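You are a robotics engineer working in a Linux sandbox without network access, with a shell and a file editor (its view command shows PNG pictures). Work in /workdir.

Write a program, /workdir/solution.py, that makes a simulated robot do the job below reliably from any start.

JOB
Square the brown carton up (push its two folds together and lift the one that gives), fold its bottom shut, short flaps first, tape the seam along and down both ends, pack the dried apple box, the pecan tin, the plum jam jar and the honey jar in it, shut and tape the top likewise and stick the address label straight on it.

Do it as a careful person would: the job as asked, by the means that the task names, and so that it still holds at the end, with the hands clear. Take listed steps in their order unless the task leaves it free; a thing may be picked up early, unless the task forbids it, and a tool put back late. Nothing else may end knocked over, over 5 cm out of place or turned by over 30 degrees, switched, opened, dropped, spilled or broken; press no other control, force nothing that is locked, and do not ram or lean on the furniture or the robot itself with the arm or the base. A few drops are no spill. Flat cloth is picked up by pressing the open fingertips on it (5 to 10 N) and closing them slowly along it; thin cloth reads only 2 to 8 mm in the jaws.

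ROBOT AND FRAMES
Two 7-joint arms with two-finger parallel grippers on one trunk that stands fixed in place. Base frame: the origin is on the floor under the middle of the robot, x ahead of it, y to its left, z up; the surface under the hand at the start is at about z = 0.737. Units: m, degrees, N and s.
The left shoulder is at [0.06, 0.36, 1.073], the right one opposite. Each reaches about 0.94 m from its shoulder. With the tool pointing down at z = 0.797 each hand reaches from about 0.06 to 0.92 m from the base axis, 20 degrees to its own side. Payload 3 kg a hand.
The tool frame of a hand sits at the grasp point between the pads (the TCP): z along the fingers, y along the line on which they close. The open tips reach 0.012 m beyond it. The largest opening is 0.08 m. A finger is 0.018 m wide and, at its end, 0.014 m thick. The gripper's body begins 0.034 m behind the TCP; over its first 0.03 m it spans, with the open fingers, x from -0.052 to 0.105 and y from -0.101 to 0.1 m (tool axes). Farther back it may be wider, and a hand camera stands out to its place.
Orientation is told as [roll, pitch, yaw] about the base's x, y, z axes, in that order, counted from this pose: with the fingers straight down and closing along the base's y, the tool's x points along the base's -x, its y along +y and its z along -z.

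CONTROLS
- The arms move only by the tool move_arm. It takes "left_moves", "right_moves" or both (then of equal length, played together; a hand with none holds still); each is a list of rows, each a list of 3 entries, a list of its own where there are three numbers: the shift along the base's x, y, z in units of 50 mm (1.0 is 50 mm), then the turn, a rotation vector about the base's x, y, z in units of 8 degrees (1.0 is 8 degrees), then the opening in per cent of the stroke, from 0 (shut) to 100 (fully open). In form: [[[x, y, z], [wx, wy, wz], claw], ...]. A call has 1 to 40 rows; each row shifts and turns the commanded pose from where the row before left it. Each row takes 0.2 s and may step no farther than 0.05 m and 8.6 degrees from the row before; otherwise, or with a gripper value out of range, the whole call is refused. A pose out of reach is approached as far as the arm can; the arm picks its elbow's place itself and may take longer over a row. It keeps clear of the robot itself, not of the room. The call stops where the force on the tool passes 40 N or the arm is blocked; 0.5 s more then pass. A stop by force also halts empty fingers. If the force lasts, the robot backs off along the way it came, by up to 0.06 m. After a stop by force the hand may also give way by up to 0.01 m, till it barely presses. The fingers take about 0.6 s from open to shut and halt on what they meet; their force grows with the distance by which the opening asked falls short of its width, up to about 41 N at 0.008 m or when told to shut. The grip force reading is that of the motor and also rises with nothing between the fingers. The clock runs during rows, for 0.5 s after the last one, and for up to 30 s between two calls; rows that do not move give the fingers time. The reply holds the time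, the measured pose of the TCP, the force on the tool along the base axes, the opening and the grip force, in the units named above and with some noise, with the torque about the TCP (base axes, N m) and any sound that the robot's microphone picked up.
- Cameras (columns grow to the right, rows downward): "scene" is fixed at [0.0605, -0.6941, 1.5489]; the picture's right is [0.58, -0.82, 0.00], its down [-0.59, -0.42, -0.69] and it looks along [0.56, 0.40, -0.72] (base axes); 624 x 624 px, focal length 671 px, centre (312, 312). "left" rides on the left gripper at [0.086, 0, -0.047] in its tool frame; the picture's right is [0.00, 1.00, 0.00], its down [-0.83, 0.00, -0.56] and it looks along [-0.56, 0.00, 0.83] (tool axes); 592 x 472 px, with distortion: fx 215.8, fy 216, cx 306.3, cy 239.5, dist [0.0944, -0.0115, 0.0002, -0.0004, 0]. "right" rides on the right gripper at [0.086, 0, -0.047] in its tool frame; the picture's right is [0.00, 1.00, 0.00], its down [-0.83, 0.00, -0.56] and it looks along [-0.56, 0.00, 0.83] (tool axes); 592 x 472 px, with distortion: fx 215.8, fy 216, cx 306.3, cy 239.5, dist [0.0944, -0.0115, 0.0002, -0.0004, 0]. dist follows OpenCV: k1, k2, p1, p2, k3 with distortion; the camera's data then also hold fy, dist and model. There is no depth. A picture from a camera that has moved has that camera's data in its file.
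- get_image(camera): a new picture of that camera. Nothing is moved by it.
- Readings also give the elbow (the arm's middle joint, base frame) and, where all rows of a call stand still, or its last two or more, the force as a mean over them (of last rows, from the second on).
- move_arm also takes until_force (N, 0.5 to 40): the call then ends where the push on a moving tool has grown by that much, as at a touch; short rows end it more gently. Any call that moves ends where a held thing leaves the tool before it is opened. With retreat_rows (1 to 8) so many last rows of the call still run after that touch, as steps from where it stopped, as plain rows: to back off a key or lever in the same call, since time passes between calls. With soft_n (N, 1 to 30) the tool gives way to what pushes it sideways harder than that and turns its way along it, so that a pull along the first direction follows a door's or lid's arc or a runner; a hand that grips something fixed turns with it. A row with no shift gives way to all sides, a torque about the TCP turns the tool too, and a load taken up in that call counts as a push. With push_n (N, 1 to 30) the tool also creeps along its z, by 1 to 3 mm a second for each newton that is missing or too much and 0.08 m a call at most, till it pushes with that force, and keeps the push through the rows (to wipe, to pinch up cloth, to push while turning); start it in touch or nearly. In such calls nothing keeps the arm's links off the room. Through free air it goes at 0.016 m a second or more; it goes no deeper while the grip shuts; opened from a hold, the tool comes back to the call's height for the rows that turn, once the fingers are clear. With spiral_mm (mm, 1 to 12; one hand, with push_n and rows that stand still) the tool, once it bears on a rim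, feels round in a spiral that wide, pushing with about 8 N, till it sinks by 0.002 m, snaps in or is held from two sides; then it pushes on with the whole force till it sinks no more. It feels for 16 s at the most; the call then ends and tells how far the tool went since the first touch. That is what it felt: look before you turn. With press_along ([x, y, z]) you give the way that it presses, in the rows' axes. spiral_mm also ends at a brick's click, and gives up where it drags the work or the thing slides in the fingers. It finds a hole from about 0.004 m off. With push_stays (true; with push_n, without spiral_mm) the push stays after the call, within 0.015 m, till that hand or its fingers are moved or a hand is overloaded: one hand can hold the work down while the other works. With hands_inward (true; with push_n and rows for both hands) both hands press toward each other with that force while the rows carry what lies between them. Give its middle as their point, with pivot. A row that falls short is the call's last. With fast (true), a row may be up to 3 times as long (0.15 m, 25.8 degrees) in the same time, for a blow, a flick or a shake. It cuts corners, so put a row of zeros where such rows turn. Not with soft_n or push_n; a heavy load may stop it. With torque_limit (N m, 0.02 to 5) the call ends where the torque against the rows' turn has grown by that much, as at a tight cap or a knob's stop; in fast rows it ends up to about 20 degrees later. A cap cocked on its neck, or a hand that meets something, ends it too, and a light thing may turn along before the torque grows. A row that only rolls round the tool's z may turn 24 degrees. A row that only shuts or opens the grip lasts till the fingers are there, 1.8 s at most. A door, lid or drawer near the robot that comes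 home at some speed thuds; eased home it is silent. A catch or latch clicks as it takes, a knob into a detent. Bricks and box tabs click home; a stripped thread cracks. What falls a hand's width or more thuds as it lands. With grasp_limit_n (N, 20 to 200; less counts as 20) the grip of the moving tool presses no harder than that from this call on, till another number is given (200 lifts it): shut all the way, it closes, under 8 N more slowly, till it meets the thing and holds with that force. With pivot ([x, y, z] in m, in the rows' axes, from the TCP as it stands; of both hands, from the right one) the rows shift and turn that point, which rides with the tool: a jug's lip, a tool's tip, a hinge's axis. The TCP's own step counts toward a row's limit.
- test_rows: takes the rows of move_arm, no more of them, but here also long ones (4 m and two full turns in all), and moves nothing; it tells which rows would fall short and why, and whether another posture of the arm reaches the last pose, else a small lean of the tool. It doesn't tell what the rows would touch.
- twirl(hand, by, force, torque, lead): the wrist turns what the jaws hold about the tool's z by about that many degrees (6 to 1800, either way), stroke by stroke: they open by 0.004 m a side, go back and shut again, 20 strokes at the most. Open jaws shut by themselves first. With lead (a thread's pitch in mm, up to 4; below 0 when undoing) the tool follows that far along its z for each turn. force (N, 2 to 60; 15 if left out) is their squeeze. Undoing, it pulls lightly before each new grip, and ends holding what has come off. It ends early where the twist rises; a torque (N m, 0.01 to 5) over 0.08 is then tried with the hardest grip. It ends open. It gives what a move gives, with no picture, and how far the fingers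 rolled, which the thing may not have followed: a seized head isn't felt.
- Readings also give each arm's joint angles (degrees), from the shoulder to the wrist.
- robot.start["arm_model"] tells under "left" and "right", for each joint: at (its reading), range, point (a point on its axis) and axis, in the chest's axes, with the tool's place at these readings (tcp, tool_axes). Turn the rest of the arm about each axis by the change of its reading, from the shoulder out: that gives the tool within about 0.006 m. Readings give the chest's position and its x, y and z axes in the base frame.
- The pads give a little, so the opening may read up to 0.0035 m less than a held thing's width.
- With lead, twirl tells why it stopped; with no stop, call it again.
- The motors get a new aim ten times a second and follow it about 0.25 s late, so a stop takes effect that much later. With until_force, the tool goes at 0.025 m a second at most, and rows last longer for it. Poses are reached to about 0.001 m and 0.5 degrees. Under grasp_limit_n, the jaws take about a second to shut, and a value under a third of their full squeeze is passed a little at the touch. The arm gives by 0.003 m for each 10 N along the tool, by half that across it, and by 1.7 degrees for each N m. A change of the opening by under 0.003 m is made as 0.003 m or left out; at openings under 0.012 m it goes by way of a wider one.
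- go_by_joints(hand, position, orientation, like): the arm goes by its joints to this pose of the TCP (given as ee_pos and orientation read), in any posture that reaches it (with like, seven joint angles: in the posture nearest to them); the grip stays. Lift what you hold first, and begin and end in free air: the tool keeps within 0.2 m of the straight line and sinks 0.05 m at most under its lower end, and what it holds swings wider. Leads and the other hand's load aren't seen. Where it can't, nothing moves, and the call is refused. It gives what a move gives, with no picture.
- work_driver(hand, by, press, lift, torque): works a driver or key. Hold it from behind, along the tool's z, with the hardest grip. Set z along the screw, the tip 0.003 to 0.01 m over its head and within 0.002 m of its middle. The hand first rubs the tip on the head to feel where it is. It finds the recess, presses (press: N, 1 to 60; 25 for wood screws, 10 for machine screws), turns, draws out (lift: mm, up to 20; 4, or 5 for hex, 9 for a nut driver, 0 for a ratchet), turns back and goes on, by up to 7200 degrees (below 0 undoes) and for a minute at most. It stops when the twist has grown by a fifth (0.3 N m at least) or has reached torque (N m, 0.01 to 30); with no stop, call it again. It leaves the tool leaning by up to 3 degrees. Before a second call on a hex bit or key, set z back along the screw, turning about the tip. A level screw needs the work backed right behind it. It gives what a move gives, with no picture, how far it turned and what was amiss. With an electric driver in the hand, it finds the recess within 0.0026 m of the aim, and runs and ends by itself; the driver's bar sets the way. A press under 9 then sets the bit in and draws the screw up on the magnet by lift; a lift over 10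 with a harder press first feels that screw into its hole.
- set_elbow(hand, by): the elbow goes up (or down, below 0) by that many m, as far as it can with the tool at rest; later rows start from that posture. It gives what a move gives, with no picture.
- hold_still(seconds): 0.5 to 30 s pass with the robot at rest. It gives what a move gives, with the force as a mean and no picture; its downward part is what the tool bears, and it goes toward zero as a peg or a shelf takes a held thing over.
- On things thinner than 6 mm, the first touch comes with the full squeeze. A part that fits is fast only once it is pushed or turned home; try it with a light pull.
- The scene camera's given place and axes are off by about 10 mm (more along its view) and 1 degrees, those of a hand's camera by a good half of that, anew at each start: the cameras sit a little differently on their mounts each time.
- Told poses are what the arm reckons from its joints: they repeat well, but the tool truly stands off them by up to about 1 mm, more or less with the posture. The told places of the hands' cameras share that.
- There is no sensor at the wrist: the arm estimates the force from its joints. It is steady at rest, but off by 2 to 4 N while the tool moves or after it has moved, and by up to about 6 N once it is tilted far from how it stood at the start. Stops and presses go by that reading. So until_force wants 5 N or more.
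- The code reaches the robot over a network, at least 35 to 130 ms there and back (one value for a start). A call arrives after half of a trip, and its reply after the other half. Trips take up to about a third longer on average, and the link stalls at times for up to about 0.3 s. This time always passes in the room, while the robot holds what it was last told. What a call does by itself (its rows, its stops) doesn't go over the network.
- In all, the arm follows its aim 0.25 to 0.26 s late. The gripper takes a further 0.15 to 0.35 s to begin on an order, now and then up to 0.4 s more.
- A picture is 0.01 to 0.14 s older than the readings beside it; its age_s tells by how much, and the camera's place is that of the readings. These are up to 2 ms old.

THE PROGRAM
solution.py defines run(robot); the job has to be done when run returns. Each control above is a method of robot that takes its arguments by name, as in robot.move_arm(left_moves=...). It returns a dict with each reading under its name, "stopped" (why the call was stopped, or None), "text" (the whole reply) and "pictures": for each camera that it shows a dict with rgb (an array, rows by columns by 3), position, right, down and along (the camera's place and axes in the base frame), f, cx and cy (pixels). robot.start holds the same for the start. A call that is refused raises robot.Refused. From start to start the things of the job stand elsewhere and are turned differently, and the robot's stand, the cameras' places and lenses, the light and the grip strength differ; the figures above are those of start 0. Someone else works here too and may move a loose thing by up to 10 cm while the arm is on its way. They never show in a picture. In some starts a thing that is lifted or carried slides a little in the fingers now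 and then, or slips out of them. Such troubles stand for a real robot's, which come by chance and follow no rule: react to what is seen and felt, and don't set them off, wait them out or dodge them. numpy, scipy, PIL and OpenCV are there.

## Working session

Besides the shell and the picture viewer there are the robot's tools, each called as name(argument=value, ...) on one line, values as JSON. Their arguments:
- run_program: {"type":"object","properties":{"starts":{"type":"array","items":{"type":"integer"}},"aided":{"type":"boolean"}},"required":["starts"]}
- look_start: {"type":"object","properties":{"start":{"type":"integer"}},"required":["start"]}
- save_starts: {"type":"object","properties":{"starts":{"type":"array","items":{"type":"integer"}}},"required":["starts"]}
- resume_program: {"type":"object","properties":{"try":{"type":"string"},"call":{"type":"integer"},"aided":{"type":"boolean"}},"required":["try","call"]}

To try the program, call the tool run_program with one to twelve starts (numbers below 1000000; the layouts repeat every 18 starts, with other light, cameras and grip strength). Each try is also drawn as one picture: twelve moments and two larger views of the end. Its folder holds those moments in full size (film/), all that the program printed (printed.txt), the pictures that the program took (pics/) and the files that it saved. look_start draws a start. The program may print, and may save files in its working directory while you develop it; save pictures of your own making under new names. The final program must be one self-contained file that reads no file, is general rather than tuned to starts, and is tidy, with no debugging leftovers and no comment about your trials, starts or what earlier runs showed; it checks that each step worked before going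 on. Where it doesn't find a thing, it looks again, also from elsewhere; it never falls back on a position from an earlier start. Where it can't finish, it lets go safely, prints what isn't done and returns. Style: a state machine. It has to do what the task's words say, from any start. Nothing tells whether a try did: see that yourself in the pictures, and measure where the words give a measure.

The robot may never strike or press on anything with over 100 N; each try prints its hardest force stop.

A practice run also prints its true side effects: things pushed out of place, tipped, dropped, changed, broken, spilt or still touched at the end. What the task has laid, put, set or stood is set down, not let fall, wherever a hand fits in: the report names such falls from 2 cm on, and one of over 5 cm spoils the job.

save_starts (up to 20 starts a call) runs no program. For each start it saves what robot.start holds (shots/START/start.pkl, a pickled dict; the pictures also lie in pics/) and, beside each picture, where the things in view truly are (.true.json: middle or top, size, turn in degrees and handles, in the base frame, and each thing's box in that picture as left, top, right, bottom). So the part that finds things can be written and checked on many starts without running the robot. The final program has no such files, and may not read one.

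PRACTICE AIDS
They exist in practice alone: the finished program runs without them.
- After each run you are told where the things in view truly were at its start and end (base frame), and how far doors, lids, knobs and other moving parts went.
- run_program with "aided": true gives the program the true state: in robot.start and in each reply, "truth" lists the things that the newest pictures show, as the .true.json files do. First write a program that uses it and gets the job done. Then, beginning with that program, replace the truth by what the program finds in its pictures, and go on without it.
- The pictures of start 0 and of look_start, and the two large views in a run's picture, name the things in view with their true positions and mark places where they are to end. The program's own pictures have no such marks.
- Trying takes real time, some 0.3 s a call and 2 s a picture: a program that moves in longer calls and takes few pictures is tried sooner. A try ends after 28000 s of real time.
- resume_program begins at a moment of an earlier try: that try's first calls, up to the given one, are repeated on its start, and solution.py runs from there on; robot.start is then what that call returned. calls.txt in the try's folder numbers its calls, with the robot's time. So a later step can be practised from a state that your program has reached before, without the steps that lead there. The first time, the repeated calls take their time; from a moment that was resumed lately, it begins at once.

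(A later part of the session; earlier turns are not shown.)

```bash
cd /workdir && cat src/i_job.py
```

```text
# --------------------------------------------------------------------------- the job

class Job(Worker):
    """A state machine: each state does one step, checks it and names the state that follows."""

    STEPS = {
        "survey": "find the things",
        "lay_out": "make room for the carton",
        "square": "square the carton up",
        "stand": "stand it bottom up",
        "fold_bottom_short": "fold the bottom's short flaps",
        "turn": "turn it for taping",
        "fold_bottom_long": "fold the bottom's long flaps",
        "tape_bottom": "tape the bottom",
        "flip": "turn it upright",
        "splay": "open it for packing",
        "pack": "pack the goods",
        "fold_top_short": "fold the top's short flaps",
        "fold_top_long": "fold the top's long flaps",
        "tape_top": "tape the top",
        "label": "lay the label on",
        "press_label": "press the label down",
    }
    MOST_VISITS = {"lay_out": 14, "square": 9, "pack": 20}

    def __init__(self, robot):
        super().__init__(robot)
        self.squaring, self.closing = squaring_sweep(), closing_sweep()
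        self.spot = self.squared = self.gun_place = None
        self.shear, self.bends = 2, 0
        self.packed = []
        self.visits = dict.fromkeys(self.STEPS, 0)

    def run(self, state="survey"):
        while state != "done":
            self.visits[state] += 1
            try:
                if self.visits[state] > self.MOST_VISITS.get(state, 5):
                    return self.give_up(state)
                state = getattr(self, state)()
            except Trouble as trouble:
                print(f"Trying to {self.STEPS[state]}: {trouble}")
                self.recover()
        self.park(*HANDS)
        print("The carton is packed, taped and labelled.")

    def recover(self):
        """Back both hands off, put down what they still hold and take them out of the way."""
        for action, hand in itertools.product((self.back_off, self.clear_away), HANDS):
            try:
                action(hand)
            except Trouble as trouble:
                print(f"Backing off: {trouble}")

    def back_off(self, hand):
        place, axes = self.arms.pose(hand)
        if hand not in self.held and self.arms.claw[hand] == 0:
            self.arms.grip(hand, 40, grasp_limit_n=200)
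        if place[2] < self.room.table + 0.25:
            self.arms.move({hand: [(place - 0.03 * axes[:, 2] + 0.01 * Z, axes)]}, 0.015)

    def clear_away(self, hand):
        if hand in self.held:
            self.arms.grip(hand, 0)
            if self.arms.opening(hand) > 0.015:
                self.put(hand, self.held[hand][1].pose)
            else:
                self.release(hand)
        self.park(hand)

    def give_up(self, state):
        self.recover()
        left = list(self.STEPS)[list(self.STEPS).index(state):]
        print("Not done: " + "; ".join(self.STEPS[step] for step in left))

    # ---- getting ready

    def survey(self):
        """Find the flat carton, calibrate the cameras on it, feel the table's height and map the things."""
        views = self.overview()
        probes = [(np.vstack([frame(0.37, 0.235, 0.01, 3), frame(0.2, 0.1, 0.01, 2)]), "card", 0.5),
                  (frame(0.45, 0.315, 0, 3), "not card", 0.5)]
        poses = grid(span(0.62, 0.26, 0.02), span(-0.25, 0.4, 0.02), span(-90, 48, 6))
        flat = lying_carton(2)
        pose, _ = fit(views, lambda x: placed(flat, x, USUAL_TABLE), search(views, probes, poses, USUAL_TABLE)[0],
                      (0.02, 0.02, 5), "card", reaches=(14, 8))
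        middle = vec(min(pose[0], 0.62), pose[1], USUAL_TABLE)
        self.park("left")
        for angles in ((75, 25), (0, 38), (-75, 25)):
            views += self.look(middle, 0.43, right=angles)
        self.park("right")
        for aside, angles in ((0.05, (-100, 30)), (0.03, (-50, 40)), (0.15, (10, 25))):
            views += self.look(middle + Y * aside, 0.46, left=angles)
        self.map_room(views, pose, 0.01)
        self.feel_table()
        self.map_room(views, self.carton.pose, 0.0001)
        return "lay_out"

    def map_room(self, views, pose, table_slack):
        flat, left, right = lying_carton(2), *self.arms.cameras.values()

        def model(x):
            left.mount, right.mount = x[4:10], x[10:]
            return placed(flat, x, x[3])

        slack = [0.02, 0.02, 5, table_slack] + [0.005, 0.005, 0.01, 0.7, 0.7, 0.7] * 2
        best, edges = fit(views, model, [*pose, self.room.table, *np.zeros(12)], slack, "card", reaches=(12, 6, 3, 3))
        model(best)
        if edges < 0.5:
            raise Trouble("the flat carton is not in view")
        self.room = Room(best[3], table_outline(views, best[3], best))
        self.note_carton(flat, best)
        self.locate(LEAFLET, views[2:6])
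        self.gun_place = self.locate(GUN, views[1:5])
        for name in (LABEL, *GOODS):
            self.locate(name, [views[0], views[5], views[7]])

    def feel_table(self):
        room = self.room
        places = room.places(0.02, 0.05) + Z * (room.table + TIP)
        places = places[np.argsort(np.linalg.norm(places - self.carton.origin, axis=1))]
        pose = next(((place, DOWN) for place in places if self.fits("right", (place, DOWN), 0, None) > 0.02), None)
        if pose is None:
            raise Trouble("there is no free place on the table")
        self.park("left")
        self.travel({"right": raised(pose, 0.03)}, claw=0)
        self.arms.move({"right": [raised(pose, 0.01)]}, 0.01)
        if not self.arms.move({"right": [raised(pose, -0.015)]}, 0.0015, until_force=8):
            raise Trouble("the table is not where it seemed to be")
        self.arms.press("right", 10)
        room.table = self.arms.pose("right")[0][2] - TIP
        self.lift("right", 0.08)

    def best_spot(self, sweep, spots, cost):
        spare, in_way = self.room.margins(sweep, spots)
        return spots[np.argmax(20 * np.minimum(spare, 0.022) - 0.03 * in_way - cost)]

    def cut_off(self, name):
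        """Whether the carton on the work spot would keep both hands from a thing that one can take now."""
        carton, found = self.carton, self.room.things[name]
        self.note_carton(upright(-52, 0, 0, 0), self.spot)
        later = any(self.grasps(name, found, hand) for hand in HANDS)
        self.room.things[CARTON] = carton
        return not later and any(self.grasps(name, found, hand, room=-0.003) for hand in HANDS)

    def make_room(self, *uses):
        """Move the goods out of the room that sweeps need at their spots, and from where they would be cut off."""
        room = self.room
        uses += (hand_points(GUN_GRASP), [room.things[GUN].pose]),
        self.reserved = np.vstack([placed([points], spot, room.table)[0] for points, spots in uses for spot in spots])
        for _ in range(6):
            middle = np.mean([room.things[name].origin for name in (LABEL, *GOODS) if name in room.things], 0)
            views = self.look(middle, 0.42, left=(-30, 12))
            gaps = {name: distance(self.reserved, self.locate(name, views).blocks[0]).min() for name in GOODS}
            if not any([self.shift_good(name) for name in reversed(GOODS) if gaps[name] < 0.006 or self.cut_off(name)]):
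                break
        if min(gaps.values()) < 0:
            raise Trouble("the goods cannot be moved out of the way")

    def lay_out(self):
        """Choose where to work, clear that room and slide the flat carton there."""
        self.see_carton(lambda: lying_carton(2), [()], ())
        here = self.carton.pose
        spots = grid(span(0.58, 0.16, 0.01), span(-0.22, 0.26, 0.01), range(-20, 36, 5))
        self.spot = self.best_spot(self.closing, spots, 0.002 * np.abs(spots[:, 2] - 5))
        spots = grid(span(here[0], 0.14, 0.02), span(here[1], 0.16, 0.02), span(here[2], 35, 5))
        good_enough = self.room.margins(self.squaring, here[None])[0][0] > 0.012 - 0.003 * self.visits["lay_out"]
        there = here if good_enough else self.best_spot(
            self.squaring, spots, np.linalg.norm((spots - here) * (1, 1, 0.004), axis=1))
        self.squared = Frame(there, 0).moved(SQUARED_AT).pose
        self.make_room((solid_points(lying_carton(2)), np.linspace(here, there, 5)[1:]), (self.squaring.points, [there]),
                       (solid_points([block(0.25, 0.18, 0)]), np.linspace(self.squared, self.spot, 9)),
                       (self.closing.points, [self.spot]))
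        if norm(there - here) == 0:
            return "square"
        self.park("left")
        self.slide("right", self.carton, (vec(-0.015, 0, 0.027), tool(-Z, -Y)), there, 12, 100)
        self.note_carton(lying_carton(2), there)
        return "lay_out"

    # ---- squaring

    def see_tube(self, shear, views=None):
        self.shear, = self.see_carton(lying_carton, [(s,) for s in (shear, 2, 20, 45, 70, 90)], [6], views)

    def square(self):
        """Open the flat tube, then bend it past square, so that it springs back to square."""
        self.see_tube(self.shear)
        if self.shear > 88.5 - self.bends:
            return "stand"
        flat = self.carton.moved(WIDTH / 2 * (1 - cos(self.shear)))
        if self.shear < 70:
            shift = np.clip(flat.local(self.squared)[0] - SQUARED_AT + SQUARE_SHIFT, 0.01, SQUARE_SHIFT)
            self.open_tube(flat, shift)
            self.bend_tube(flat, shift, stopped=True)
        else:
            shift = 0.007
            self.park("left")
            self.travel({"right": raised(flat(fold_lift(self.shear - 3, 0, 35, shift))[0], 0.03)}, claw=50)
            self.arms.move({"right": flat(fold_lift(self.shear, 0, 35, shift))}, 0.01)
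            self.bend_tube(flat, shift, stopped=False)
        self.shear = 90
        return "square"

    def bend_tube(self, flat, shift, stopped):
        """Lead the upper right fold over to the left, pressing the tube on the table.

        Where the left hand stops the tube from sliding, it moves up the wall to stay there until past square.
        """
        def lead(shear, gap=0.002):
            paths = {"right": flat(raised(fold_lift(shear, 0.001, 35, shift), -depth))}
            if stopped and shear < 115:
                paths["left"] = flat(fold_stop(46, shift - gap, shear, 0.06))
            arms.move(paths, 0.01, touching=True)

        arms = self.arms
        depth = arms.press("right", 24 if stopped else 16)
        if stopped:
            arms.move({"left": flat(*(fold_stop(lean, shift - 0.011, self.shear, rise)
                                      for lean, rise in ((23, 0), (25, 0.025), (46, 0.06))))}, 0.01)
        for shear in (85, 95) if stopped else (95,):
            lead(shear)
            depth += arms.press("right", 22)
        lead(112, 0.04)
        self.note_carton(lying_carton(90), flat.moved(SQUARED_AT + shift - SQUARE_SHIFT).pose)
        self.park("left")
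        lead(125)
        if self.bends:
            arms.press("right", 12)
        self.bends += 1
        arms.wait(3 * self.bends)
        arms.move({"right": flat(*(fold_lift(shear, -0.003, 35, shift) for shear in range(125, 74, -10)))}, 0.012,
                  touching=True)
        self.lift("right", 0.05)

    def open_tube(self, flat, shift):
        """Push the two folds together and lift the one that gives."""
        def fold(*stages, step):
            self.arms.move({"right": flat(*(fold_lift(*stage) for stage in stages))}, step)

        first = fold_lift(2, -0.015, 15)
        if self.shear > 6:
            first = fold_lift(self.shear, 0, np.clip(self.shear - 10, 15, 35), 0.02)
        goals = dict(zip(HANDS, flat(fold_stop(3, 0), first)))
        self.travel({hand: raised(goal, 0.06) for hand, goal in goals.items()}, claw=50)
        self.arms.move({hand: [goal] for hand, goal in goals.items()}, 0.02)
        if self.shear <= 6:
            fold((2, 0.011, 15), step=0.003)
            fold((6, 0.013, 15), (10, 0.015, 15), step=0.005)
        elif self.shear < 30:
            fold((self.shear, 0.007, 15), step=0.005)
        if self.shear < 20:
            fold((20, 0.005, 15), step=0.01)
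        for shear, lean, share in ((30, 3, 0), (40, 5, 0.375), (50, 10, 0.75), (60, 16, 1), (69, 20, 1), (77, 23, 1)):
            self.shear = shear = max(shear, self.shear)
            poses = flat(fold_stop(lean, share * shift, shear), fold_lift(shear, 0.001, min(35, shear - 8), share * shift))
            self.arms.move({hand: [pose] for hand, pose in zip(HANDS, poses)}, 0.01)

    def turn_in_clamp(self, clamp_pose, angle, lift, claw):
        """Clamp the carton between both hands, lift it, turn it about their line and set it down."""
        squeeze = {"push_n": 10, "hands_inward": True, "touching": True}
        self.approach(claw=claw, **{hand: raised(clamp_pose(hand, 0, 0, 0.035), 0.06) for hand in HANDS})
        self.both(clamp_pose, [(0, 0.04, 0.012), (0, 0, 0.012)], step=0.02)
        self.both(clamp_pose, [(0,)], step=0.004)
        self.both(clamp_pose, [(0,)] * 8, **squeeze)
        turns = np.linspace(0, angle, angle // 8 + 2)
        self.both(clamp_pose, [(0, 0.006)] + [(turned, lift) for turned in turns] + [(angle, 0.008)], step=0.025, **squeeze)
        self.both(clamp_pose, [(angle, 0.001)], step=0.003, **squeeze)
        self.both(clamp_pose, [(angle, 0.001, 0.02)], step=0.01)
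        self.both(clamp_pose, [(angle, 0.05, 0.02), (angle, 0.07, 0.04)])

    def stand(self):
        def tube(standing, shear):
            return bottom_up(0, 0, 0, shear) if standing > 0.5 else lying_carton(shear)

        expected = int(self.carton.shape.size[2] > 0.2)
        if self.see_carton(tube, [(expected, 90), (1 - expected, 90)], (0.01, 3))[0] > 0.5:
            return "fold_bottom_short"
        self.turn_in_clamp(stand_clamp, 90, 0.014, 35)
        self.note_carton(bottom_up(0, 0, 0), self.carton.pose)
        return "stand"

    # ---- the bottom

    def fold_bottom_short(self):
        """Fold both short flaps well past level and hold them, so that they stay down."""
        self.see_carton(bottom_up, [(0, 0, 0, 90), (0, 0, 70, 90)], (2, 2, 2, 3))
        self.approach(claw=100, **{hand: short_pair(hand, -10, 0.12) for hand in HANDS})
        self.both(short_pair, [(-12, 0.06)], step=0.02)
        self.both(short_pair, [(angle, 0.05) for angle in range(10, 116, 15)], step=0.015)
        self.both(short_pair, [(130, 0.045), (145, 0.042)], step=0.01)
        self.arms.wait(15)
        self.both(short_pair, [(125, 0.045), (100, 0.05), (70, 0.05), (10, 0.125)], step=0.02)
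        return "turn"

    def turn(self):
        """Take a long flap and swing the carton to the work spot, with its seam pointing ahead."""
        self.see_carton(bottom_up, [(0, 0, 87, 90)], (2, 2, 2, 3))
        if norm((self.carton.pose - self.spot) * (1, 1, 0.002)) < 0.004 * self.visits["turn"]:
            return "fold_bottom_long"
        frames = [Frame(pose, self.room.table) for pose in np.linspace(self.carton.pose, self.spot, 20)]
< truncated lines 303-371 >
...t orange red", (20, 10, 5, 3))
        log('   held gun', best * (1000, 1000, 1), '%.2f' % edges, 'true', held_truth(place, axes))  #DEV
        self.held["right"] = GUN, found, grasp(best)
        if edges < 0.25 or norm(best / (0.02, 0.01, 6)) > 1:
            raise Trouble("the tape gun has slid in the fingers")
        return self.held["right"][2]

    def lay_tape(self, top, grasp):
        """Up the far end, along the seam and down the near end, then tilt the gun to cut."""
        arms, carton, end = self.arms, self.carton, HALF_LENGTH

        def roll(stages, step):
            self.go(right=[rolling(x, top + z, facing, slope, grasp) for x, z, facing, slope in stages],
                    step=step, touching=True)
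            log('      roller', self.roller() * 1000 - Z * top * 1000, rotvec(arms.pose("right")[1] @ arms.aim["right"][1].T) * 10)  #DEV
            if arms.opening("right") > 0.026:
                raise Trouble("the tape gun has caught on the carton")

        def hold(pose_of, force):
            self.approach(left=pose_of(top, 0.07), claw=100)
            self.go(left=[pose_of(top, 0)], step=0.01)
            arms.press("left", force)

        def meet_wall(z, facing, slope):
            """Close in on an end until the wrist gives; returns where its wall is."""
            free = arms.pose("right")[1]
            for x in cos(facing) * (end + np.arange(0.009, -0.012, -0.0025)):
                roll([(x, z, facing, slope)], 0.004)
                if abs(rotvec(arms.pose("right")[1] @ free.T) @ carton.axes[:, 1]) > 0.55:
                    return self.roller()[0] - cos(facing) * (ROLLER_RADIUS + 0.0012)
            raise Trouble("the roller did not meet the carton's end")

        hold(seam_hold, 25)
        self.go(right=[gun_pose(0.155, top + z, 105, grasp) for z in (0.02, -0.046)], step=0.02)
        roll([(end + 0.018, -0.046, 0, 105)], 0.004)
        far = meet_wall(-0.046, 0, 105)
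        roll([(far, 0, 0, 105)], 0.01)
        roll([(far, 0, 20, 90), (far, 0.001, 50, 78), (far, 0.003, 70, 75), (far - 0.005, 0.005, 90, 75)], 0.012)
        if not self.go(right=[gun_pose(far - 0.005, top, 75, grasp)], step=0.001, until_force=7):
            raise Trouble("the roller did not meet the flaps")
        higher = self.roller()[2] + 0.001 - ROLLER_RADIUS - top
        log('   far %.1f higher %.1f' % (far * 1000, higher * 1000))  #DEV
        grasp[0][0] -= 0.7 * higher
        roll([(0.11, 0, 90, 75), (0.08, 0, 90, 85), (0.05, 0, 90, 95), (0.02, 0, 90, 100)], 0.008)
        self.go(left=[seam_hold(top, 0.035)], step=0.02)
        self.go(left=[(vec(-0.05, 0.15, top + 0.07), seam_hold(top, 0)[1])])
        hold(edge_hold, 20)
        roll([(x, 0, 90, slope) for x, slope in np.linspace((0.02, 100), (-0.1, 40), 11)], 0.025)
        roll([(-end + 0.005, 0, 90, 40), (-end - 0.004, 0.005, 120, 40), (-end - 0.01, 0.002, 150, 38),
              (-end - 0.013, -0.012, 180, 35)], 0.008)
        near = meet_wall(-0.012, 180, 35)
        log('   near %.1f' % (near * 1000))  #DEV
        roll([(near, -0.043, 180, 33)], 0.008)
        arms.heard = ""
        for slope in range(39, 58, 3):
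            roll([(near, -0.043, 180, slope)], 0.02)
            if "snap" in arms.heard:
                break

    def roller(self):
        """Where the held gun's roller is, in the carton's frame."""
        place, axes = self.arms.pose("right")
        return self.carton.local(place + axes @ in_tool(ROLLER, self.held["right"][2]))

    def withdraw_gun(self, top):
        """Take the gun off the carton, and only then the hand that holds the carton down."""
        (x, _, z), grasp = self.roller(), self.held["right"][2]
        clear = np.sign(x) * 0.155 if z < top + 0.005 else x
        place, axes = self.arms.pose("right")
        self.arms.move({"right": [(place + self.carton.axes @ vec(np.clip(clear - x, -0.012, 0.02), 0, 0.004), axes)]}, 0.015)
        slopes = (55, 80) if x < 0 else (100, 100)
        self.go(right=[gun_pose(clear, max(z, top + rise), slope, grasp) for rise, slope in zip((0.02, 0.07), slopes)],
                step=0.015)
        self.lift("left", 0.08)

    def tape_is_on(self, top):
        """Whether tape stands out from the card on both flaps all along the seam, and down both ends."""
        carton, ends = self.carton, (-HALF_LENGTH, HALF_LENGTH)
        views = [self.look(carton.at(x, 0, top), 0.22, right=(carton.yaw + yaw, 35))[0] for x, yaw in zip(ends, (0, 170))]

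        def contrast(view, points):
            beside = points + np.sign(points) * Y * 0.045
            hue = hues(cv2.blur(view.rgb, (3, 3)))
            on, off = (view.project(carton.origin + p @ carton.axes.T) for p in (points, beside))
            return np.hypot(*(view.lookup(hue[..., k], on) - view.lookup(hue[..., k], off) for k in (0, 1)))

        seam = np.maximum(*(contrast(view, grid(span(0, 0.1, 0.02), (-0.011, 0.011), [top])) for view in views))
        tabs = [contrast(view, grid([x], (-0.008, 0.008), top - vec(0.022, 0.028, 0.034))) for view, x in zip(views, ends)]
        log('   tape', np.sort(seam)[:4] * 100, [np.sort(t)[[0, 3]] * 100 for t in tabs])  #DEV
        return min(np.percentile(part, 15) for part in (seam, *tabs)) > 0.13

    def flip(self):
        self.make_room((self.closing.points, [self.carton.pose]))
        self.see_carton(lambda: bottom_up(90, 90, 90), [()], ())
        self.turn_in_clamp(flip_clamp, 180, 0.05, 60)
        self.note_carton(upright(*OPEN), self.carton.pose)
        self.reserved = np.zeros((0, 3))
        return "splay"

    # ---- packing

    def see_open_carton(self, views=None):
        return self.see_carton(upright, [(-52, 0, 0, 0), OPEN], (8, 4, 3, 3), views)

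    def splay(self):
        """Bend the right flap out of the hand's way while the left hand steadies the carton."""
        self.see_carton(upright, [OPEN, (-52, 0, 0, 0)], (4, 4, 3, 3))
        self.approach(left=flap_brace(0, 0.05), claw=40)
        self.go(left=[flap_brace(0)], step=0.02)
        self.arms.grip("left", 0, grasp_limit_n=200)
        self.go(left=[flap_brace(4)])
        self.approach(right=splay_push(7, 0.125, 12), claw=100)
        self.go(right=[splay_push(14, 0.06, 12), splay_push(0, 0.06, 12), splay_push(-15, 0.06, 12)], step=0.02)
        self.go(right=[splay_push(angle, 0.06) for angle in (-30, -45, -60, -75, -85)], step=0.02)
        self.arms.wait(6)
        self.go(right=[splay_push(angle, 0.06) for angle in (-60, -40, -25)] + [splay_push(-25, 0.14)], step=0.02)
        self.go(left=[flap_brace(0)])
        self.arms.grip("left", 40)
        self.go(left=[flap_brace(0, 0.06)])
        self.note_carton(upright(-52, 0, 0, 0), self.carton.pose)
        return "pack" if self.see_open_carton()[0] < -35 else "splay"

    def pack(self):
        name = GOODS[len(self.packed)]

        def choose(found):
            for grasp in self.grasps(name, found, "right", packing=True):
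                return grasp
            raise Trouble(f"the right hand cannot take the {name} where it is")

        self.locate(name, self.look(self.room.things.get(name, self.carton).origin, 0.4, left=(-30, 12)))
        if not self.grasps(name, self.room.things[name], "right", packing=True):
            if not self.shift_good(name, for_packing=True):
                raise Trouble(f"no hand can take the {name}")
            return "pack"
        self.see_open_carton()
        self.park("left")
        grasp = self.take(name, "right", choose)
        if name in JAR_LEAN:
            self.pack_jar(1 if name == JAM else -1, JAR_LEAN[name], grasp[0][2])
        else:
            self.pack_box(-1 if name == APPLES else 1, grasp[0][2])
        self.look(self.carton.origin, 0.3, right=(self.carton.yaw - 90, 5))
        self.packed.append(name)
        return "pack" if len(self.packed) < len(GOODS) else "fold_top_short"

    def pack_box(self, end, height):
        """Set the box down as near its end of the carton as the hand gets, then push it the rest."""
        along, lean, push_lean = (0.019, 0, 8) if end > 0 else (0.026, 12, 0)
        floor = height + 0.01
        self.approach(right=box_slot(end, along - 0.016, 0.245, lean))
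        self.go(right=[box_slot(end, along - 0.016, floor + 0.05, lean)], step=0.03)
        self.go(right=[box_slot(end, along + x, floor + z, lean) for x, z in ((-0.016, 0.015), (0, 0.008), (0, 0))],
                step=0.015)
        self.release("right", 85)
        behind = by_tips(*box_slot(end, along + TIP * sin(lean) - 0.045, 0.024, push_lean))
        self.go(right=[box_slot(end, along - 0.008, floor + 0.035, lean)], step=0.015)
        self.go(right=[raised(behind, 0.028)], claw=0)
        self.arms.grip("right", 0)
        self.go(right=[behind, box_slot(end, 0.008, 0.036, push_lean / 3)], step=0.008)
        for claw in (50, 100):
            self.arms.grip("right", claw)
        self.go(right=[box_slot(end, 0.013, 0.036)])
        self.go(right=[box_slot(end, 0, 0.045), box_slot(end, 0, 0.23)], claw=90)

    def pack_jar(self, side, lean, height):
        self.approach(right=jar_slot(side, lean, 0.265))
        self.go(right=[jar_slot(side, lean, height + 0.065)], step=0.03)
        self.go(right=[jar_slot(side, lean, height + 0.015)], step=0.015)
        self.go(right=[jar_slot(side, lean, height + 0.005)], step=0.005)
        self.release("right", 85)
        self.go(right=[jar_slot(side, lean, 0.24)])

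    # ---- the top

    def fold_top_short(self):
        for end, angles in ((-1, (-52, 0, 0, 0)), (1, (-52, 0, 0, 70))):
            self.see_carton(upright, [angles], (8, 4, 5, 5))
            self.park("left")
            self.approach(right=raised(short_push(end, -10, 0.085, 45), 0.06), claw=40)
            self.go(right=[short_push(end, -10, 0.085, 45)], step=0.03)
            for stage in ((10, 0.085, 45), (30, 0.085, 45), (45, 0.085, 45), (60, 0.07, 30), (75, 0.06, 10),
                          (90, 0.05), (110, 0.04), (128, 0.04)):
                self.go(right=[short_push(end, *stage)], step=0.012)
            self.arms.wait(6)
            self.go(right=[short_push(end, *stage) for stage in ((100, 0.04), (80, 0.04), (50, 0.06), (20, 0.14))],
                    step=0.02)
        return "fold_top_long"

    def fold_top_long(self):
        """The right hand holds the short flaps down until the left flap lies over them, then folds its own."""
        def push(hand, *stages):
            self.go(**{hand: [long_push(hand, TOP_HINGE, *stage) for stage in stages]}, step=0.012)

        self.see_carton(upright, [(-52, 0, 70, 70)], (8, 4, 5, 5))
        self.approach(left=long_push("left", TOP_HINGE, -25, 0.08, 88), claw=100)
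        self.approach(right=short_hold(0.11), claw=100)
        self.go(right=[short_hold(0.04)])
        self.go(right=[short_hold(-0.004)], step=0.01)
        for angle, radius in ((0, 0.078), (15, 0.078), (30, 0.076), (42, 0.07)):
            push("left", (angle, radius, 88))
        place, axes = short_hold(0)
        self.go(right=[(place + vec(0, -0.01, 0.03), axes), (place + vec(0, -0.15, 0.13), axes)])
        push("left", (60, 0.062, 75), (80, 0.055, 60), (90, 0.052))
        self.arms.press("left", 20)
        self.approach(right=raised(long_push("right", TOP_HINGE, -75, 0.105, 75), 0.06))
        push("right", (-75, 0.105, 75), (-65, 0.075, 75))
        for pair in ((-45, -30), (-15, 0), (15, 30), (45, 60), (75, 90)):
            push("right", *((a, min(0.072, 0.09 - a * 0.00045), min(75, 110 - a * 0.6)) for a in pair))
        self.set_long_flaps(TOP_HINGE, 0.05)
        self.note_carton(upright(53, 53, 80, 80), self.carton.pose)
        return "tape_top"

    def tape_top(self):
        return self.tape(TOP_HINGE + BOARD / 2, lambda right, left: upright(right, left, 85, 85),
                         "fold_top_long", "tape_top", "label")

    # ---- the label

    def label(self):
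        feeder = self.room.things[LABEL]
        hand, camera = max(itertools.product(HANDS, (Y, -Y)), key=lambda way: min(
            self.fits(way[0], feeder(label_pinch(-0.04, 0.01, way[1]))[0], 50, LABEL),
            ease(way[0], *feeder(label_pinch(0, 0.03, way[1]))[0]),
            ease(way[0], *self.carton(label_lay(-0.02, 0.1, 50, way[1]))[0]), 0.03))
        self.park(*(other for other in HANDS if other != hand))
        views = [self.look(feeder.at(-0.02, 0, FEEDER_HEIGHT), 0.24, **{hand: (feeder.yaw + yaw, 30)})[0]
                 for yaw in (35, -35)]
        feeder = self.locate(LABEL, views)

        def pinch(*stages, **options):
            self.arms.move({hand: feeder(*(label_pinch(*stage, camera) for stage in stages))}, **options)

        self.travel({hand: feeder(label_pinch(-0.04, 0.08, camera))[0]}, claw=50)
        pinch((-0.03, 0.01))
        pinch((0, 0.01), step=0.01)
        pinch((0.003, 0.017), claw=0, step=0.001, grasp_limit_n=20)
        self.arms.wait(0.5)
        pinch((0, 0.04), (-0.03, 0.07), step=0.01)
        pinch((-0.08, 0.16), step=0.02)
        self.arms.move({hand: blend(hand, self.arms.pose(hand), self.carton(label_lay(-0.014, 0.13, 55, camera))[0])}, 0.03)
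        self.go(**{hand: [label_lay(0.061 - np.sqrt(0.109 ** 2 - height ** 2), height, lean, camera)
                          for height, lean in ((0.09, 53), (0.07, 50), (0.05, 46), (0.035, 44))]}, step=0.01)
        place, axes = label_lay(-0.046, 0.026, 42, camera)
        self.go(**{hand: [(place, axes)]}, step=0.004)
        up = axes[:, 1] * np.sign(axes[2, 1])
        self.go(**{hand: [(place + up * 0.006, axes)]}, claw=15, step=0.002, grasp_limit_n=200)
        self.go(**{hand: [(place + up * 0.02, axes)]}, claw=50, step=0.005)
        self.go(**{hand: [(place + up * 0.02 - X * 0.035, axes)]}, step=0.004)
        self.go(**{hand: [(place + up * 0.02 + vec(-0.055, 0, 0.05), axes)]}, step=0.01)
        self.park("left")
        self.see_laid_label()
        return "press_label"

    def see_laid_label(self):
        middle = self.carton.at(0, 0.04, TOP_HINGE + BOARD / 2)
        views = self.look(middle, 0.24, right=(self.carton.yaw, 15))
        found = LAID_LABEL.find(views, middle[2], grid(span(middle[0], 0.08, 0.01), span(middle[1], 0.08, 0.01), [0]))
        log('   label', self.carton.local(found.origin) * 1000, '%.1f trust %.2f' % (found.yaw - self.carton.yaw, found.trust), true_pose(LABEL) is not None and (found.pose - true_pose(LABEL)) * (1000, 1000, 1))  #DEV
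        if found.trust < SURE:
            raise Trouble("the label is not on the carton")
        return found

    def press_label(self):
        label = self.see_laid_label()
        for along in (0, 0.023, 0.046, -0.023, -0.046):
            pose, = label((vec(along, 0, TIP + 0.003), DOWN))
            self.travel({"right": raised(pose, 0.022)}, claw=35)
            self.arms.move({"right": [pose]}, 0.012)
            self.arms.press("right", 10)
            self.lift("right", 0.03)
        self.see_laid_label()
        return "done"


def run(robot):
    Job(robot).run()
```

```bash
cd /workdir && sed -n 245,320p src/i_job.py
```

```text
        goals = dict(zip(HANDS, flat(fold_stop(3, 0), first)))
        self.travel({hand: raised(goal, 0.06) for hand, goal in goals.items()}, claw=50)
        self.arms.move({hand: [goal] for hand, goal in goals.items()}, 0.02)
        if self.shear <= 6:
            fold((2, 0.011, 15), step=0.003)
            fold((6, 0.013, 15), (10, 0.015, 15), step=0.005)
        elif self.shear < 30:
            fold((self.shear, 0.007, 15), step=0.005)
        if self.shear < 20:
            fold((20, 0.005, 15), step=0.01)
        for shear, lean, share in ((30, 3, 0), (40, 5, 0.375), (50, 10, 0.75), (60, 16, 1), (69, 20, 1), (77, 23, 1)):
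            self.shear = shear = max(shear, self.shear)
            poses = flat(fold_stop(lean, share * shift, shear), fold_lift(shear, 0.001, min(35, shear - 8), share * shift))
            self.arms.move({hand: [pose] for hand, pose in zip(HANDS, poses)}, 0.01)

    def turn_in_clamp(self, clamp_pose, angle, lift, claw):
        """Clamp the carton between both hands, lift it, turn it about their line and set it down."""
        squeeze = {"push_n": 10, "hands_inward": True, "touching": True}
        self.approach(claw=claw, **{hand: raised(clamp_pose(hand, 0, 0, 0.035), 0.06) for hand in HANDS})
        self.both(clamp_pose, [(0, 0.04, 0.012), (0, 0, 0.012)], step=0.02)
        self.both(clamp_pose, [(0,)], step=0.004)
        self.both(clamp_pose, [(0,)] * 8, **squeeze)
        turns = np.linspace(0, angle, angle // 8 + 2)
        self.both(clamp_pose, [(0, 0.006)] + [(turned, lift) for turned in turns] + [(angle, 0.008)], step=0.025, **squeeze)
        self.both(clamp_pose, [(angle, 0.001)], step=0.003, **squeeze)
        self.both(clamp_pose, [(angle, 0.001, 0.02)], step=0.01)
        self.both(clamp_pose, [(angle, 0.05, 0.02), (angle, 0.07, 0.04)])

    def stand(self):
        def tube(standing, shear):
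            return bottom_up(0, 0, 0, shear) if standing > 0.5 else lying_carton(shear)

        expected = int(self.carton.shape.size[2] > 0.2)
        if self.see_carton(tube, [(expected, 90), (1 - expected, 90)], (0.01, 3))[0] > 0.5:
            return "fold_bottom_short"
        self.turn_in_clamp(stand_clamp, 90, 0.014, 35)
        self.note_carton(bottom_up(0, 0, 0), self.carton.pose)
        return "stand"

    # ---- the bottom

    def fold_bottom_short(self):
        """Fold both short flaps well past level and hold them, so that they stay down."""
        self.see_carton(bottom_up, [(0, 0, 0, 90), (0, 0, 70, 90)], (2, 2, 2, 3))
        self.approach(claw=100, **{hand: short_pair(hand, -10, 0.12) for hand in HANDS})
        self.both(short_pair, [(-12, 0.06)], step=0.02)
        self.both(short_pair, [(angle, 0.05) for angle in range(10, 116, 15)], step=0.015)
        self.both(short_pair, [(130, 0.045), (145, 0.042)], step=0.01)
        self.arms.wait(15)
        self.both(short_pair, [(125, 0.045), (100, 0.05), (70, 0.05), (10, 0.125)], step=0.02)
        return "turn"

    def turn(self):
        """Take a long flap and swing the carton to the work spot, with its seam pointing ahead."""
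        self.see_carton(bottom_up, [(0, 0, 87, 90)], (2, 2, 2, 3))
        if norm((self.carton.pose - self.spot) * (1, 1, 0.002)) < 0.004 * self.visits["turn"]:
            return "fold_bottom_long"
        frames = [Frame(pose, self.room.table) for pose in np.linspace(self.carton.pose, self.spot, 20)]
        pinch = max((flap_pinch(-1, BOTTOM_HINGE, camera) for camera in (X, -X)),
                    key=lambda pose: min(ease("right", *f(pose)[0]) for f in frames))
        self.park("left")
        self.approach(right=raised(pinch, 0.05), claw=40)
        self.go(right=[pinch], step=0.02)
        self.arms.grip("right", 0, grasp_limit_n=200)
        self.arms.move({"right": [f(pinch)[0] for f in frames]}, 0.02)
        self.arms.grip("right", 40)
        self.lift("right", 0.06)
        self.note_carton(bottom_up(0, 0, 87), self.spot)
        return "turn"

    def push_long_flaps(self, hinge, stages):
        self.both(long_push, [(hinge, *stage) for stage in stages], step=0.015)

    def fold_bottom_long(self):
        self.approach(claw=100, **{hand: long_push(hand, BOTTOM_HINGE, -25, 0.12) for hand in HANDS})
        for angle in (-10, 10, 20, 30, 40):
```

```bash
cd /workdir && cat src/g_arms.py src/h_worker.py
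```

```text
# --------------------------------------------------------------------------- the arms

HOME = {"left": (vec(0.37, 0.5, 1.1), DOWN), "right": (vec(0.39, -0.64, 1.1), DOWN)}
ELBOW_UP = [0, -4, 0, 128, 0, 55, 0]
MOST_ROWS = 40


class Arms:
    """Cuts paths of poses into rows, sends them and keeps the newest readings."""

    def __init__(self, robot):
        self.robot, self.reading = robot, dict(robot.start)
        self.cameras = {hand: Camera() for hand in HANDS}
        self.claw = dict.fromkeys(HANDS, 100)
        self.aim = {hand: self.pose(hand) for hand in HANDS}
        self.heard = ""

    def pose(self, hand):
        turn = Rotation.from_euler("xyz", self.reading[hand + "_orientation"], degrees=True)
        return vec(*self.reading[hand + "_ee_pos"]), turn.as_matrix() @ DOWN

    def force(self, hand):
        return vec(*self.reading[hand + "_force"])

    def moment(self, hand):
        return vec(*self.reading[hand + "_moment"])

    def opening(self, hand):
        return self.reading[hand + "_grip_width"]

    def call(self, control, **arguments):
        try:
            reply = getattr(self.robot, control)(**arguments)
        except self.robot.Refused as refusal:
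            raise Trouble(f"{control} was refused: {refusal}") from refusal
        self.reading.update(reply)
        self.heard += " ".join(line for line in reply["text"].splitlines() if "heard" in line)
        return reply

    def move(self, paths, step=0.04, claw=None, touching=False, **options):
        """Take each hand through its poses; returns whether a touch that was asked for ended the move.

        With touching, the path goes on from the last aim, so that a press is kept as it is.
        """
        here = {hand: self.aim[hand] if touching else self.pose(hand) for hand in paths}
        rows = {hand: [] for hand in paths}
        if claw is not None:
            self.claw.update(dict.fromkeys(paths, claw))
        for k in range(max(map(len, paths.values()))):
            there = {hand: path[min(k, len(path) - 1)] for hand, path in paths.items()}
            change = {h: (there[h][0] - here[h][0], rotvec(there[h][1] @ here[h][1].T)) for h in paths}
            count = 1 + int(max(max(norm(shift) / step, norm(turn) / 8.2) for shift, turn in change.values()))
            for hand, (shift, turn) in change.items():
                row = [(shift / count / 0.05).tolist(), (turn / count / 8).tolist(), float(self.claw[hand])]
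                rows[hand] += [row] * count
            here = there
        self.aim.update(here)
        allowed = 0.03
        for first in range(0, max(map(len, rows.values())), MOST_ROWS):
            part = {hand + "_moves": rows[hand][first:first + MOST_ROWS] for hand in paths}
            stopped = self.call("move_arm", **part, **options)["stopped"]
            if "out of reach" in self.reading["text"]:
                allowed = 0.01
            if stopped:
                self.aim.update({hand: self.pose(hand) for hand in paths})
                if "until_force" in options and "left the tool" not in stopped:
                    return True
                raise Trouble(stopped)
        for hand in paths:
            if norm(self.pose(hand)[0] - here[hand][0]) > allowed:
                raise FellShort(f"the {hand} hand did not get where it was sent")
        return False

    def grip(self, hand, claw, **options):
        self.move({hand: [self.aim[hand]] * 2}, claw=claw, touching=True, **options)

    def press(self, hand, force):
        """Sink in small steps until the hand bears down with that force; returns how far its aim sank."""
        start = self.aim[hand][0][2]
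        for _ in range(10):
            missing = force - self.force(hand)[2]
            if abs(missing) < 1 + force / 10:
                return start - self.aim[hand][0][2]
            self.move({hand: [raised(self.aim[hand], -np.clip(missing / 3000, -0.004, 0.004))]}, touching=True)
        raise Trouble(f"the {hand} hand found nothing to press on")

    def wait(self, seconds):
        self.call("hold_still", seconds=seconds)

    def twisted(self, hand, degrees):
        joints = self.reading[hand + "_joint angles"]
        return max(abs(joints[2]), abs(joints[4])) > degrees

    def untwist(self, hand):
        """Take the arm home by its joints, into its usual posture."""
        self.call("go_by_joints", hand=hand, position=HOME[hand][0].tolist(), orientation=[0, 0, 0], like=ELBOW_UP)
        self.aim[hand] = HOME[hand]

    def view(self, hand):
        picture = self.call("get_image", camera=hand)["pictures"][hand]
        return View(self.cameras[hand], picture, self.pose(hand), self.opening(hand))


# --------------------------------------------------------------------------- looking and handling

USUAL_TABLE = 0.74
SURE = 0.62
OPEN, SHUT = (0, 0, 0, 0), (90, 90, 90, 90)
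GRIP_FORCE = {APPLES: 20, PECANS: 30}
JAR_LEAN = {JAM: 15, HONEY: 5}


def bottom_up(right, left, short, shear=90):
    return resting(carton(shear, OPEN, (right, short, left, short)))


def claw_for(found):
    """The opening that lets the fingers down on both sides of one of the goods."""
    return (found.shape.size[1] + 0.013) / 0.0008


def upright(right, left, far, near):
    return resting(carton(90, SHUT, (right, far, left, near)))


class Worker:
    """The skills that the steps of the job share."""

    def __init__(self, robot):
        self.arms = Arms(robot)
        self.room = Room(USUAL_TABLE, None)
        self.held = {}
        self.reserved = np.zeros((0, 3))

    @property
    def carton(self):
        return self.room.things[CARTON]

    # ---- moving

    def body(self, hand, pose):
        """Points of the hand and of what it holds."""
        points = [hand_points(pose, self.arms.claw[hand])]
        if hand in self.held:
            _, found, grasp = self.held[hand]
            points.append(in_tool(solid_points(found.shape.solid), grasp) @ pose[1].T + pose[0])
        return np.vstack(points)

    def route(self, hand, goal):
        """A way to the goal that rises as far as it must to pass over everything."""
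        for height in np.arange(0, 0.46, 0.03):
            ends = [within_reach(hand, pose, self.room.table + height) for pose in (self.arms.pose(hand), goal)]
            path = blend(hand, *ends)
            points = np.vstack([self.body(hand, pose) for pose in path])
            if min(self.room.clearance(points, self.room.things), points[:, 2].min() - self.room.table) > 0.02:
                break
        return path + [goal]

    def travel(self, goals, claw=None):
        """Take the hands to their goals together, or else one after the other."""
        if claw is not None:
            self.arms.claw.update({hand: claw for hand in goals if hand not in self.held})
        step = 0.03 if any(hand in self.held for hand in goals) else 0.04
        try:
            self.arms.move({hand: self.route(hand, goal) for hand, goal in goals.items()}, step)
        except FellShort:
            for hand, goal in goals.items():
                if self.arms.twisted(hand, 90):
                    self.arms.move({hand: [within_reach(hand, self.arms.pose(hand), self.room.table + 0.38)]})
                    self.arms.untwist(hand)
                self.arms.move({hand: self.route(hand, goal)}, step)

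    def park(self, *hands):
        away = [hand for hand in hands if norm(self.arms.pose(hand)[0] - HOME[hand][0]) > 0.02]
        if away:
            self.travel({hand: HOME[hand] for hand in away})
        for hand in away:
            if self.arms.twisted(hand, 20):
                self.arms.untwist(hand)

    def approach(self, claw=None, **goals):
        """Travel to poses that are given in the carton's frame."""
        self.travel({hand: self.carton(goal)[0] for hand, goal in goals.items()}, claw)

    def go(self, left=(), right=(), **options):
        """Move through poses that are given in the carton's frame."""
        paths = {hand: self.carton(*poses) for hand, poses in zip(HANDS, (left, right)) if poses}
        return self.arms.move(paths, **options)

    def both(self, pose_of, stages, **options):
        self.go(*([pose_of(hand, *stage) for stage in stages] for hand in HANDS), **options)

    def lift(self, hand, height, **options):
        self.arms.move({hand: [raised(self.arms.pose(hand), height)]}, **options)

    # ---- looking

    def look(self, target, away, **angles):
        """Pictures of the target, by each named hand from its (yaw, tilt)."""
        self.travel({hand: viewpoint(hand, target, away, *angle) for hand, angle in angles.items()}, claw=100)
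        return [self.arms.view(hand) for hand in angles]

    def overview(self):
        sights = zip(HANDS, (0.08, -0.42))
        self.travel({hand: viewpoint(hand, vec(0.64, y, self.room.table), 0.48, 0, 18) for hand, y in sights}, claw=100)
        return [self.arms.view(hand) for hand in HANDS]

    def match(self, name, views, near=None, within=0.12):
        """The best match of the thing in the views, anywhere on the table or near a place."""
        places = self.room.places(0.01)
        if near is not None:
            places = places[np.linalg.norm((places - near)[:, :2], axis=1) < within]
        for other in self.room.others(name, *GOODS):
            for part in self.room.things[other].blocks:
                places = places[distance(places + Z * (self.room.table + 0.02), part) > -0.01]
        return max((shape.find(views, self.room.table, places) for shape in SHAPES[name]), key=lambda m: m.trust)

    def locate(self, name, views=()):
        """Find the thing in the views, or else by looking over the table from other places."""
        sights = [("left", 0.6, 0.08, -35), ("right", 0.62, -0.5, 10), ("right", 0.68, -0.2, 70),
                  ("left", 0.72, 0.05, -80), ("right", 0.5, -0.25, -60), ("left", 0.5, 0.2, 30)]
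        if name not in (*GOODS, LABEL):
            sights.sort(key=lambda sight: sight[0] == "left")
        while True:
            found = self.match(name, views) if views else None
            if found and found.trust > SURE:
                self.room.things[name] = found
                return found
            if not sights:
                raise Trouble(f"the {name} is nowhere to be seen")
            hand, x, y, yaw = sights.pop(0)
            self.park(*(other for other in HANDS if other != hand))
            views = self.look(vec(x, y, self.room.table), 0.42, **{hand: (yaw, 18)})

    def confirm(self, name, hand):
        """Look at the thing from where the hand is; returns whether it is still where it was taken to be."""
        before, views = self.room.things[name], [self.arms.view(hand)]
        found = self.match(name, views, before.origin)
        self.room.things[name] = found if found.trust > SURE else self.locate(name)
        return found.trust > SURE and norm(found.origin - before.origin) < 0.012

    def see_carton(self, model, guesses, slack, views=None):
        """Fit the carton's pose and the angles of a model; returns the angles."""
        table, expected = self.room.table, self.carton.pose

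        def fitted(pose, angles):
            return fit(views, lambda x: placed(model(*x[3:]), x, table), [*pose, *angles], [0.01, 0.01, 4, *slack],
                       "card", "table white", (16, 8, 4, 3))

        for yaw, tilt in ((55, 33), (80, 38), (35, 45)):
            middle = self.carton.at(0, 0, corners_of(model(*guesses[0]))[:, 2].max() / 2)
            views = views or self.look(middle, 0.42, **{hand: (-SIDE[hand] * yaw, tilt) for hand in HANDS
                                                        if hand not in self.held})
            fits = [fitted(expected, guesses[0])]
            if fits[0][1] < 0.6:
                poses = grid(span(expected[0], 0.15, 0.015), span(expected[1], 0.15, 0.015), span(expected[2], 42, 7))
                for angles in guesses:
                    probes = [(solid_points(model(*angles))[::5] * 0.95, "card", 1)]
                    fits.append(fitted(search(views, probes, poses, table)[0], angles))
            best, edges = max(fits, key=lambda f: f[1])
            if edges > 0.45:
                self.note_carton(model(*best[3:]), best, edges)
                return best[3:]
            views = None
        raise Trouble("the carton does not look as it should")

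    def note_carton(self, solid, pose, trust=1.0):
        low, high = corners_of(solid).min(0), corners_of(solid).max(0)
        shape = Shape(solid, [], [], "card", bounds=[slab(low, *np.diag(high - low))])
        self.room.things[CARTON] = Found(shape, pose, self.room.table, trust)

    # ---- picking and placing

    def fits(self, hand, pose, claw, name):
        """The room to spare for the hand in this pose, at the named thing."""
        spare = min(ease(hand, *pose), ease(hand, *backed(pose, 0.07)))
        if spare < 0:
            return spare
        points = hand_points(pose, claw)
        return min(spare, points[:len(PALM), 2].min() - self.room.table, self.room.clearance(points, self.room.others(name)))

    def grasps(self, name, found, hand, packing=False, room=0.003):
        """The grasps, in the thing's frame, that this hand has room for; the best come first."""
        top = found.shape.size[2]
        if name in JAR_LEAN:
            ways = itertools.product([top - 0.011], range(0, 360, 10), [JAR_LEAN[name]] if packing else (0, 15, -15, -30, -45), [0])
        else:
            slants = [(0, 0.006)] if packing else [*itertools.product((0, 12, -12), (0, 0.02, -0.02)), (-28, 0.018)]
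            ways = [(height, turn, *slant) for height in {top - 0.008, top - 0.004} for turn in (0, 180) for slant in slants]
        rated = []
        for height, turn, lean, offset in ways:
            grasp = box_grasp(height, turn, lean, offset)
            pose, = found(grasp)
            spare = self.fits(hand, pose, claw_for(found), name)
            fuss = abs(lean) + 300 * (abs(offset) + height) + abs(wrist_angle(hand, *pose)) / 20
            if spare > room:
                rated.append((fuss / 5000 - min(spare, 0.015), grasp))
        return [grasp for _, grasp in sorted(rated, key=lambda r: r[0])]

    def take(self, name, hand, choose):
        """Pick the thing up with the grasp that choose gives for it, looking again just before."""
        for _ in range(5):
            found = self.room.things[name]
            self.travel({hand: backed(found(choose(found))[0], 0.08)}, claw=100)
            if not self.confirm(name, hand):
                continue
            found = self.room.things[name]
            grasp, claw = choose(found), 60 if name == GUN else claw_for(found)
            pose, = found(grasp)
            self.travel({hand: backed(pose, 0.06)}, claw)
            if not self.arms.move({hand: [pose]}, 0.01, until_force=12):
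                self.arms.grip(hand, 0, grasp_limit_n=GRIP_FORCE.get(name, 200))
                if abs(self.arms.opening(hand) - (0.022 if name == GUN else found.shape.size[1])) < 0.005:
                    self.held[hand] = name, self.room.things.pop(name), grasp
                    self.arms.move({hand: [backed(pose, 0.03)]}, 0.01)
                    return grasp
                self.arms.grip(hand, claw, grasp_limit_n=200)
            self.arms.move({hand: [backed(pose, 0.08)]}, 0.02)
        raise Trouble(f"the fingers do not get round the {name}")

    def release(self, hand, claw=88):
        self.arms.grip(hand, claw, grasp_limit_n=200)
        return self.held.pop(hand)

    def put(self, hand, pose):
        """Set what the hand holds down on the table at pose (x, y, yaw)."""
        name, found, grasp = self.held[hand]
        there = Found(found.shape, pose, self.room.table, found.trust)
        goal, = there(grasp)
        self.travel({hand: backed(goal, 0.03)})
        self.arms.move({hand: [goal]}, 0.005, until_force=14)
        self.release(hand, 60 if name == GUN else 88)
        self.room.things[name] = there
        self.arms.move({hand: [backed(goal, 0.07)]})

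    def free_place(self, name, found, hand, grasp, for_packing):
        """Where the thing could be set down out of the way, if asked so that the right hand can pack it."""
        room, corners = self.room, solid_points(found.shape.bounds)
        places = room.places(0.02, 0.06)
        places = places[reach(hand, places + Z * (room.table + 0.1), DOWN) > -0.05]
        poses = (places[:, None] + grid([0], [0], found.yaw + vec(0, 45, -45, 90, -90))).reshape(-1, 3)
        points = np.array([placed([corners], pose, room.table)[0] for pose in poses])
        gaps = room.clearance(points, room.others(name))
        left, right = (np.linalg.norm((poses - SHOULDER[h])[:, :2], axis=1) > 0.76 for h in HANDS)
        cost = np.linalg.norm((poses - found.pose) * (1, 1, 0.0004), axis=1) + 0.6 * left + 0.3 * right
        for gap, kept in ((0.04, 0.025), (0.02, 0.025), (0.012, 0.012)):
            for pose in poses[np.argsort(cost)][gaps[np.argsort(cost)] > gap]:
                there = Found(found.shape, pose, room.table, found.trust)
                if (distance(self.reserved, there.blocks[0]).min(initial=1) > kept
                        and self.fits(hand, there(grasp)[0], 88, name) > kept / 3
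                        and (not for_packing or self.grasps(name, there, "right", packing=True, room=0.01))):
                    return pose
        return None

    def shift_good(self, name, for_packing=False):
        """Move one of the goods to a free place; returns whether a hand could."""
        def carry(hand, room):
            def choose(found):
                for grasp in self.grasps(name, found, hand, room=room)[:3]:
                    if self.free_place(name, found, hand, grasp, for_packing) is not None:
                        return grasp
                raise Trouble(f"there is no room to move the {name}")

            try:
                choose(self.room.things[name])
            except Trouble:
                return False
            self.park(*(other for other in HANDS if other != hand))
            room -= 0.003
            grasp = self.take(name, hand, choose)
            self.put(hand, self.free_place(name, self.held[hand][1], hand, grasp, for_packing))
            return True

        return (any(carry(hand, 0.003) for hand in HANDS) or name not in JAR_LEAN and self.pull_out(name)
                or any(carry(hand, -0.003) for hand in HANDS))

    def pull_out(self, name):
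        """Slide a box by its top to where the fingers can get round it; returns whether a hand could."""
        found, room = self.room.things[name], self.room
        holds = [(hand, box_grasp(found.shape.size[2] + TIP + 0.002, turn, lean, offset)) for hand in HANDS
                 for turn in (90, 270, 60, 120, 240, 300) for lean in (0, 12, -12) for offset in (0, 0.01, -0.01)]
        hand, hold = max(holds, key=lambda way: min(0.012, self.fits(way[0], found(way[1])[0], 30, name)))
        for far, way in itertools.product((0.05, 0.08, 0.11, 0.14), range(0, 360, 15)):
            path = [Found(found.shape, pose, room.table, 1) for pose in
                    np.linspace(found.pose, found.pose + far * heading(way), 5)[1:]]
            if (distance(path[-1].origin, room.top) < -0.06
                    and all(room.clearance(solid_points(f.blocks), room.others(name)) > 0
                            and self.fits(hand, f(hold)[0], 30, name) > 0.002 for f in path)
                    and self.grasps(name, path[-1], hand, room=0.008)):
                self.park(*(other for other in HANDS if other != hand))
                self.slide(hand, found, hold, path[-1].pose, 8, 30)
                room.things[name] = path[-1]
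                return True
        return False

    def slide(self, hand, found, grasp, goal, force, claw):
        """Press the pads on the thing and slide it over the table to goal (x, y, yaw)."""
        self.travel({hand: raised(found(grasp)[0], 0.04)}, claw)
        self.arms.move({hand: found(grasp)}, 0.015)
        self.arms.press(hand, force)
        way = [Frame(pose, self.room.table)(grasp)[0] for pose in np.linspace(found.pose, goal, 9)[1:]]
        self.arms.aim[hand] = found(grasp)[0]
        self.arms.move({hand: way}, 0.008, touching=True, push_n=force, press_along=[0, 0, -1])
        self.lift(hand, 0.06)
```

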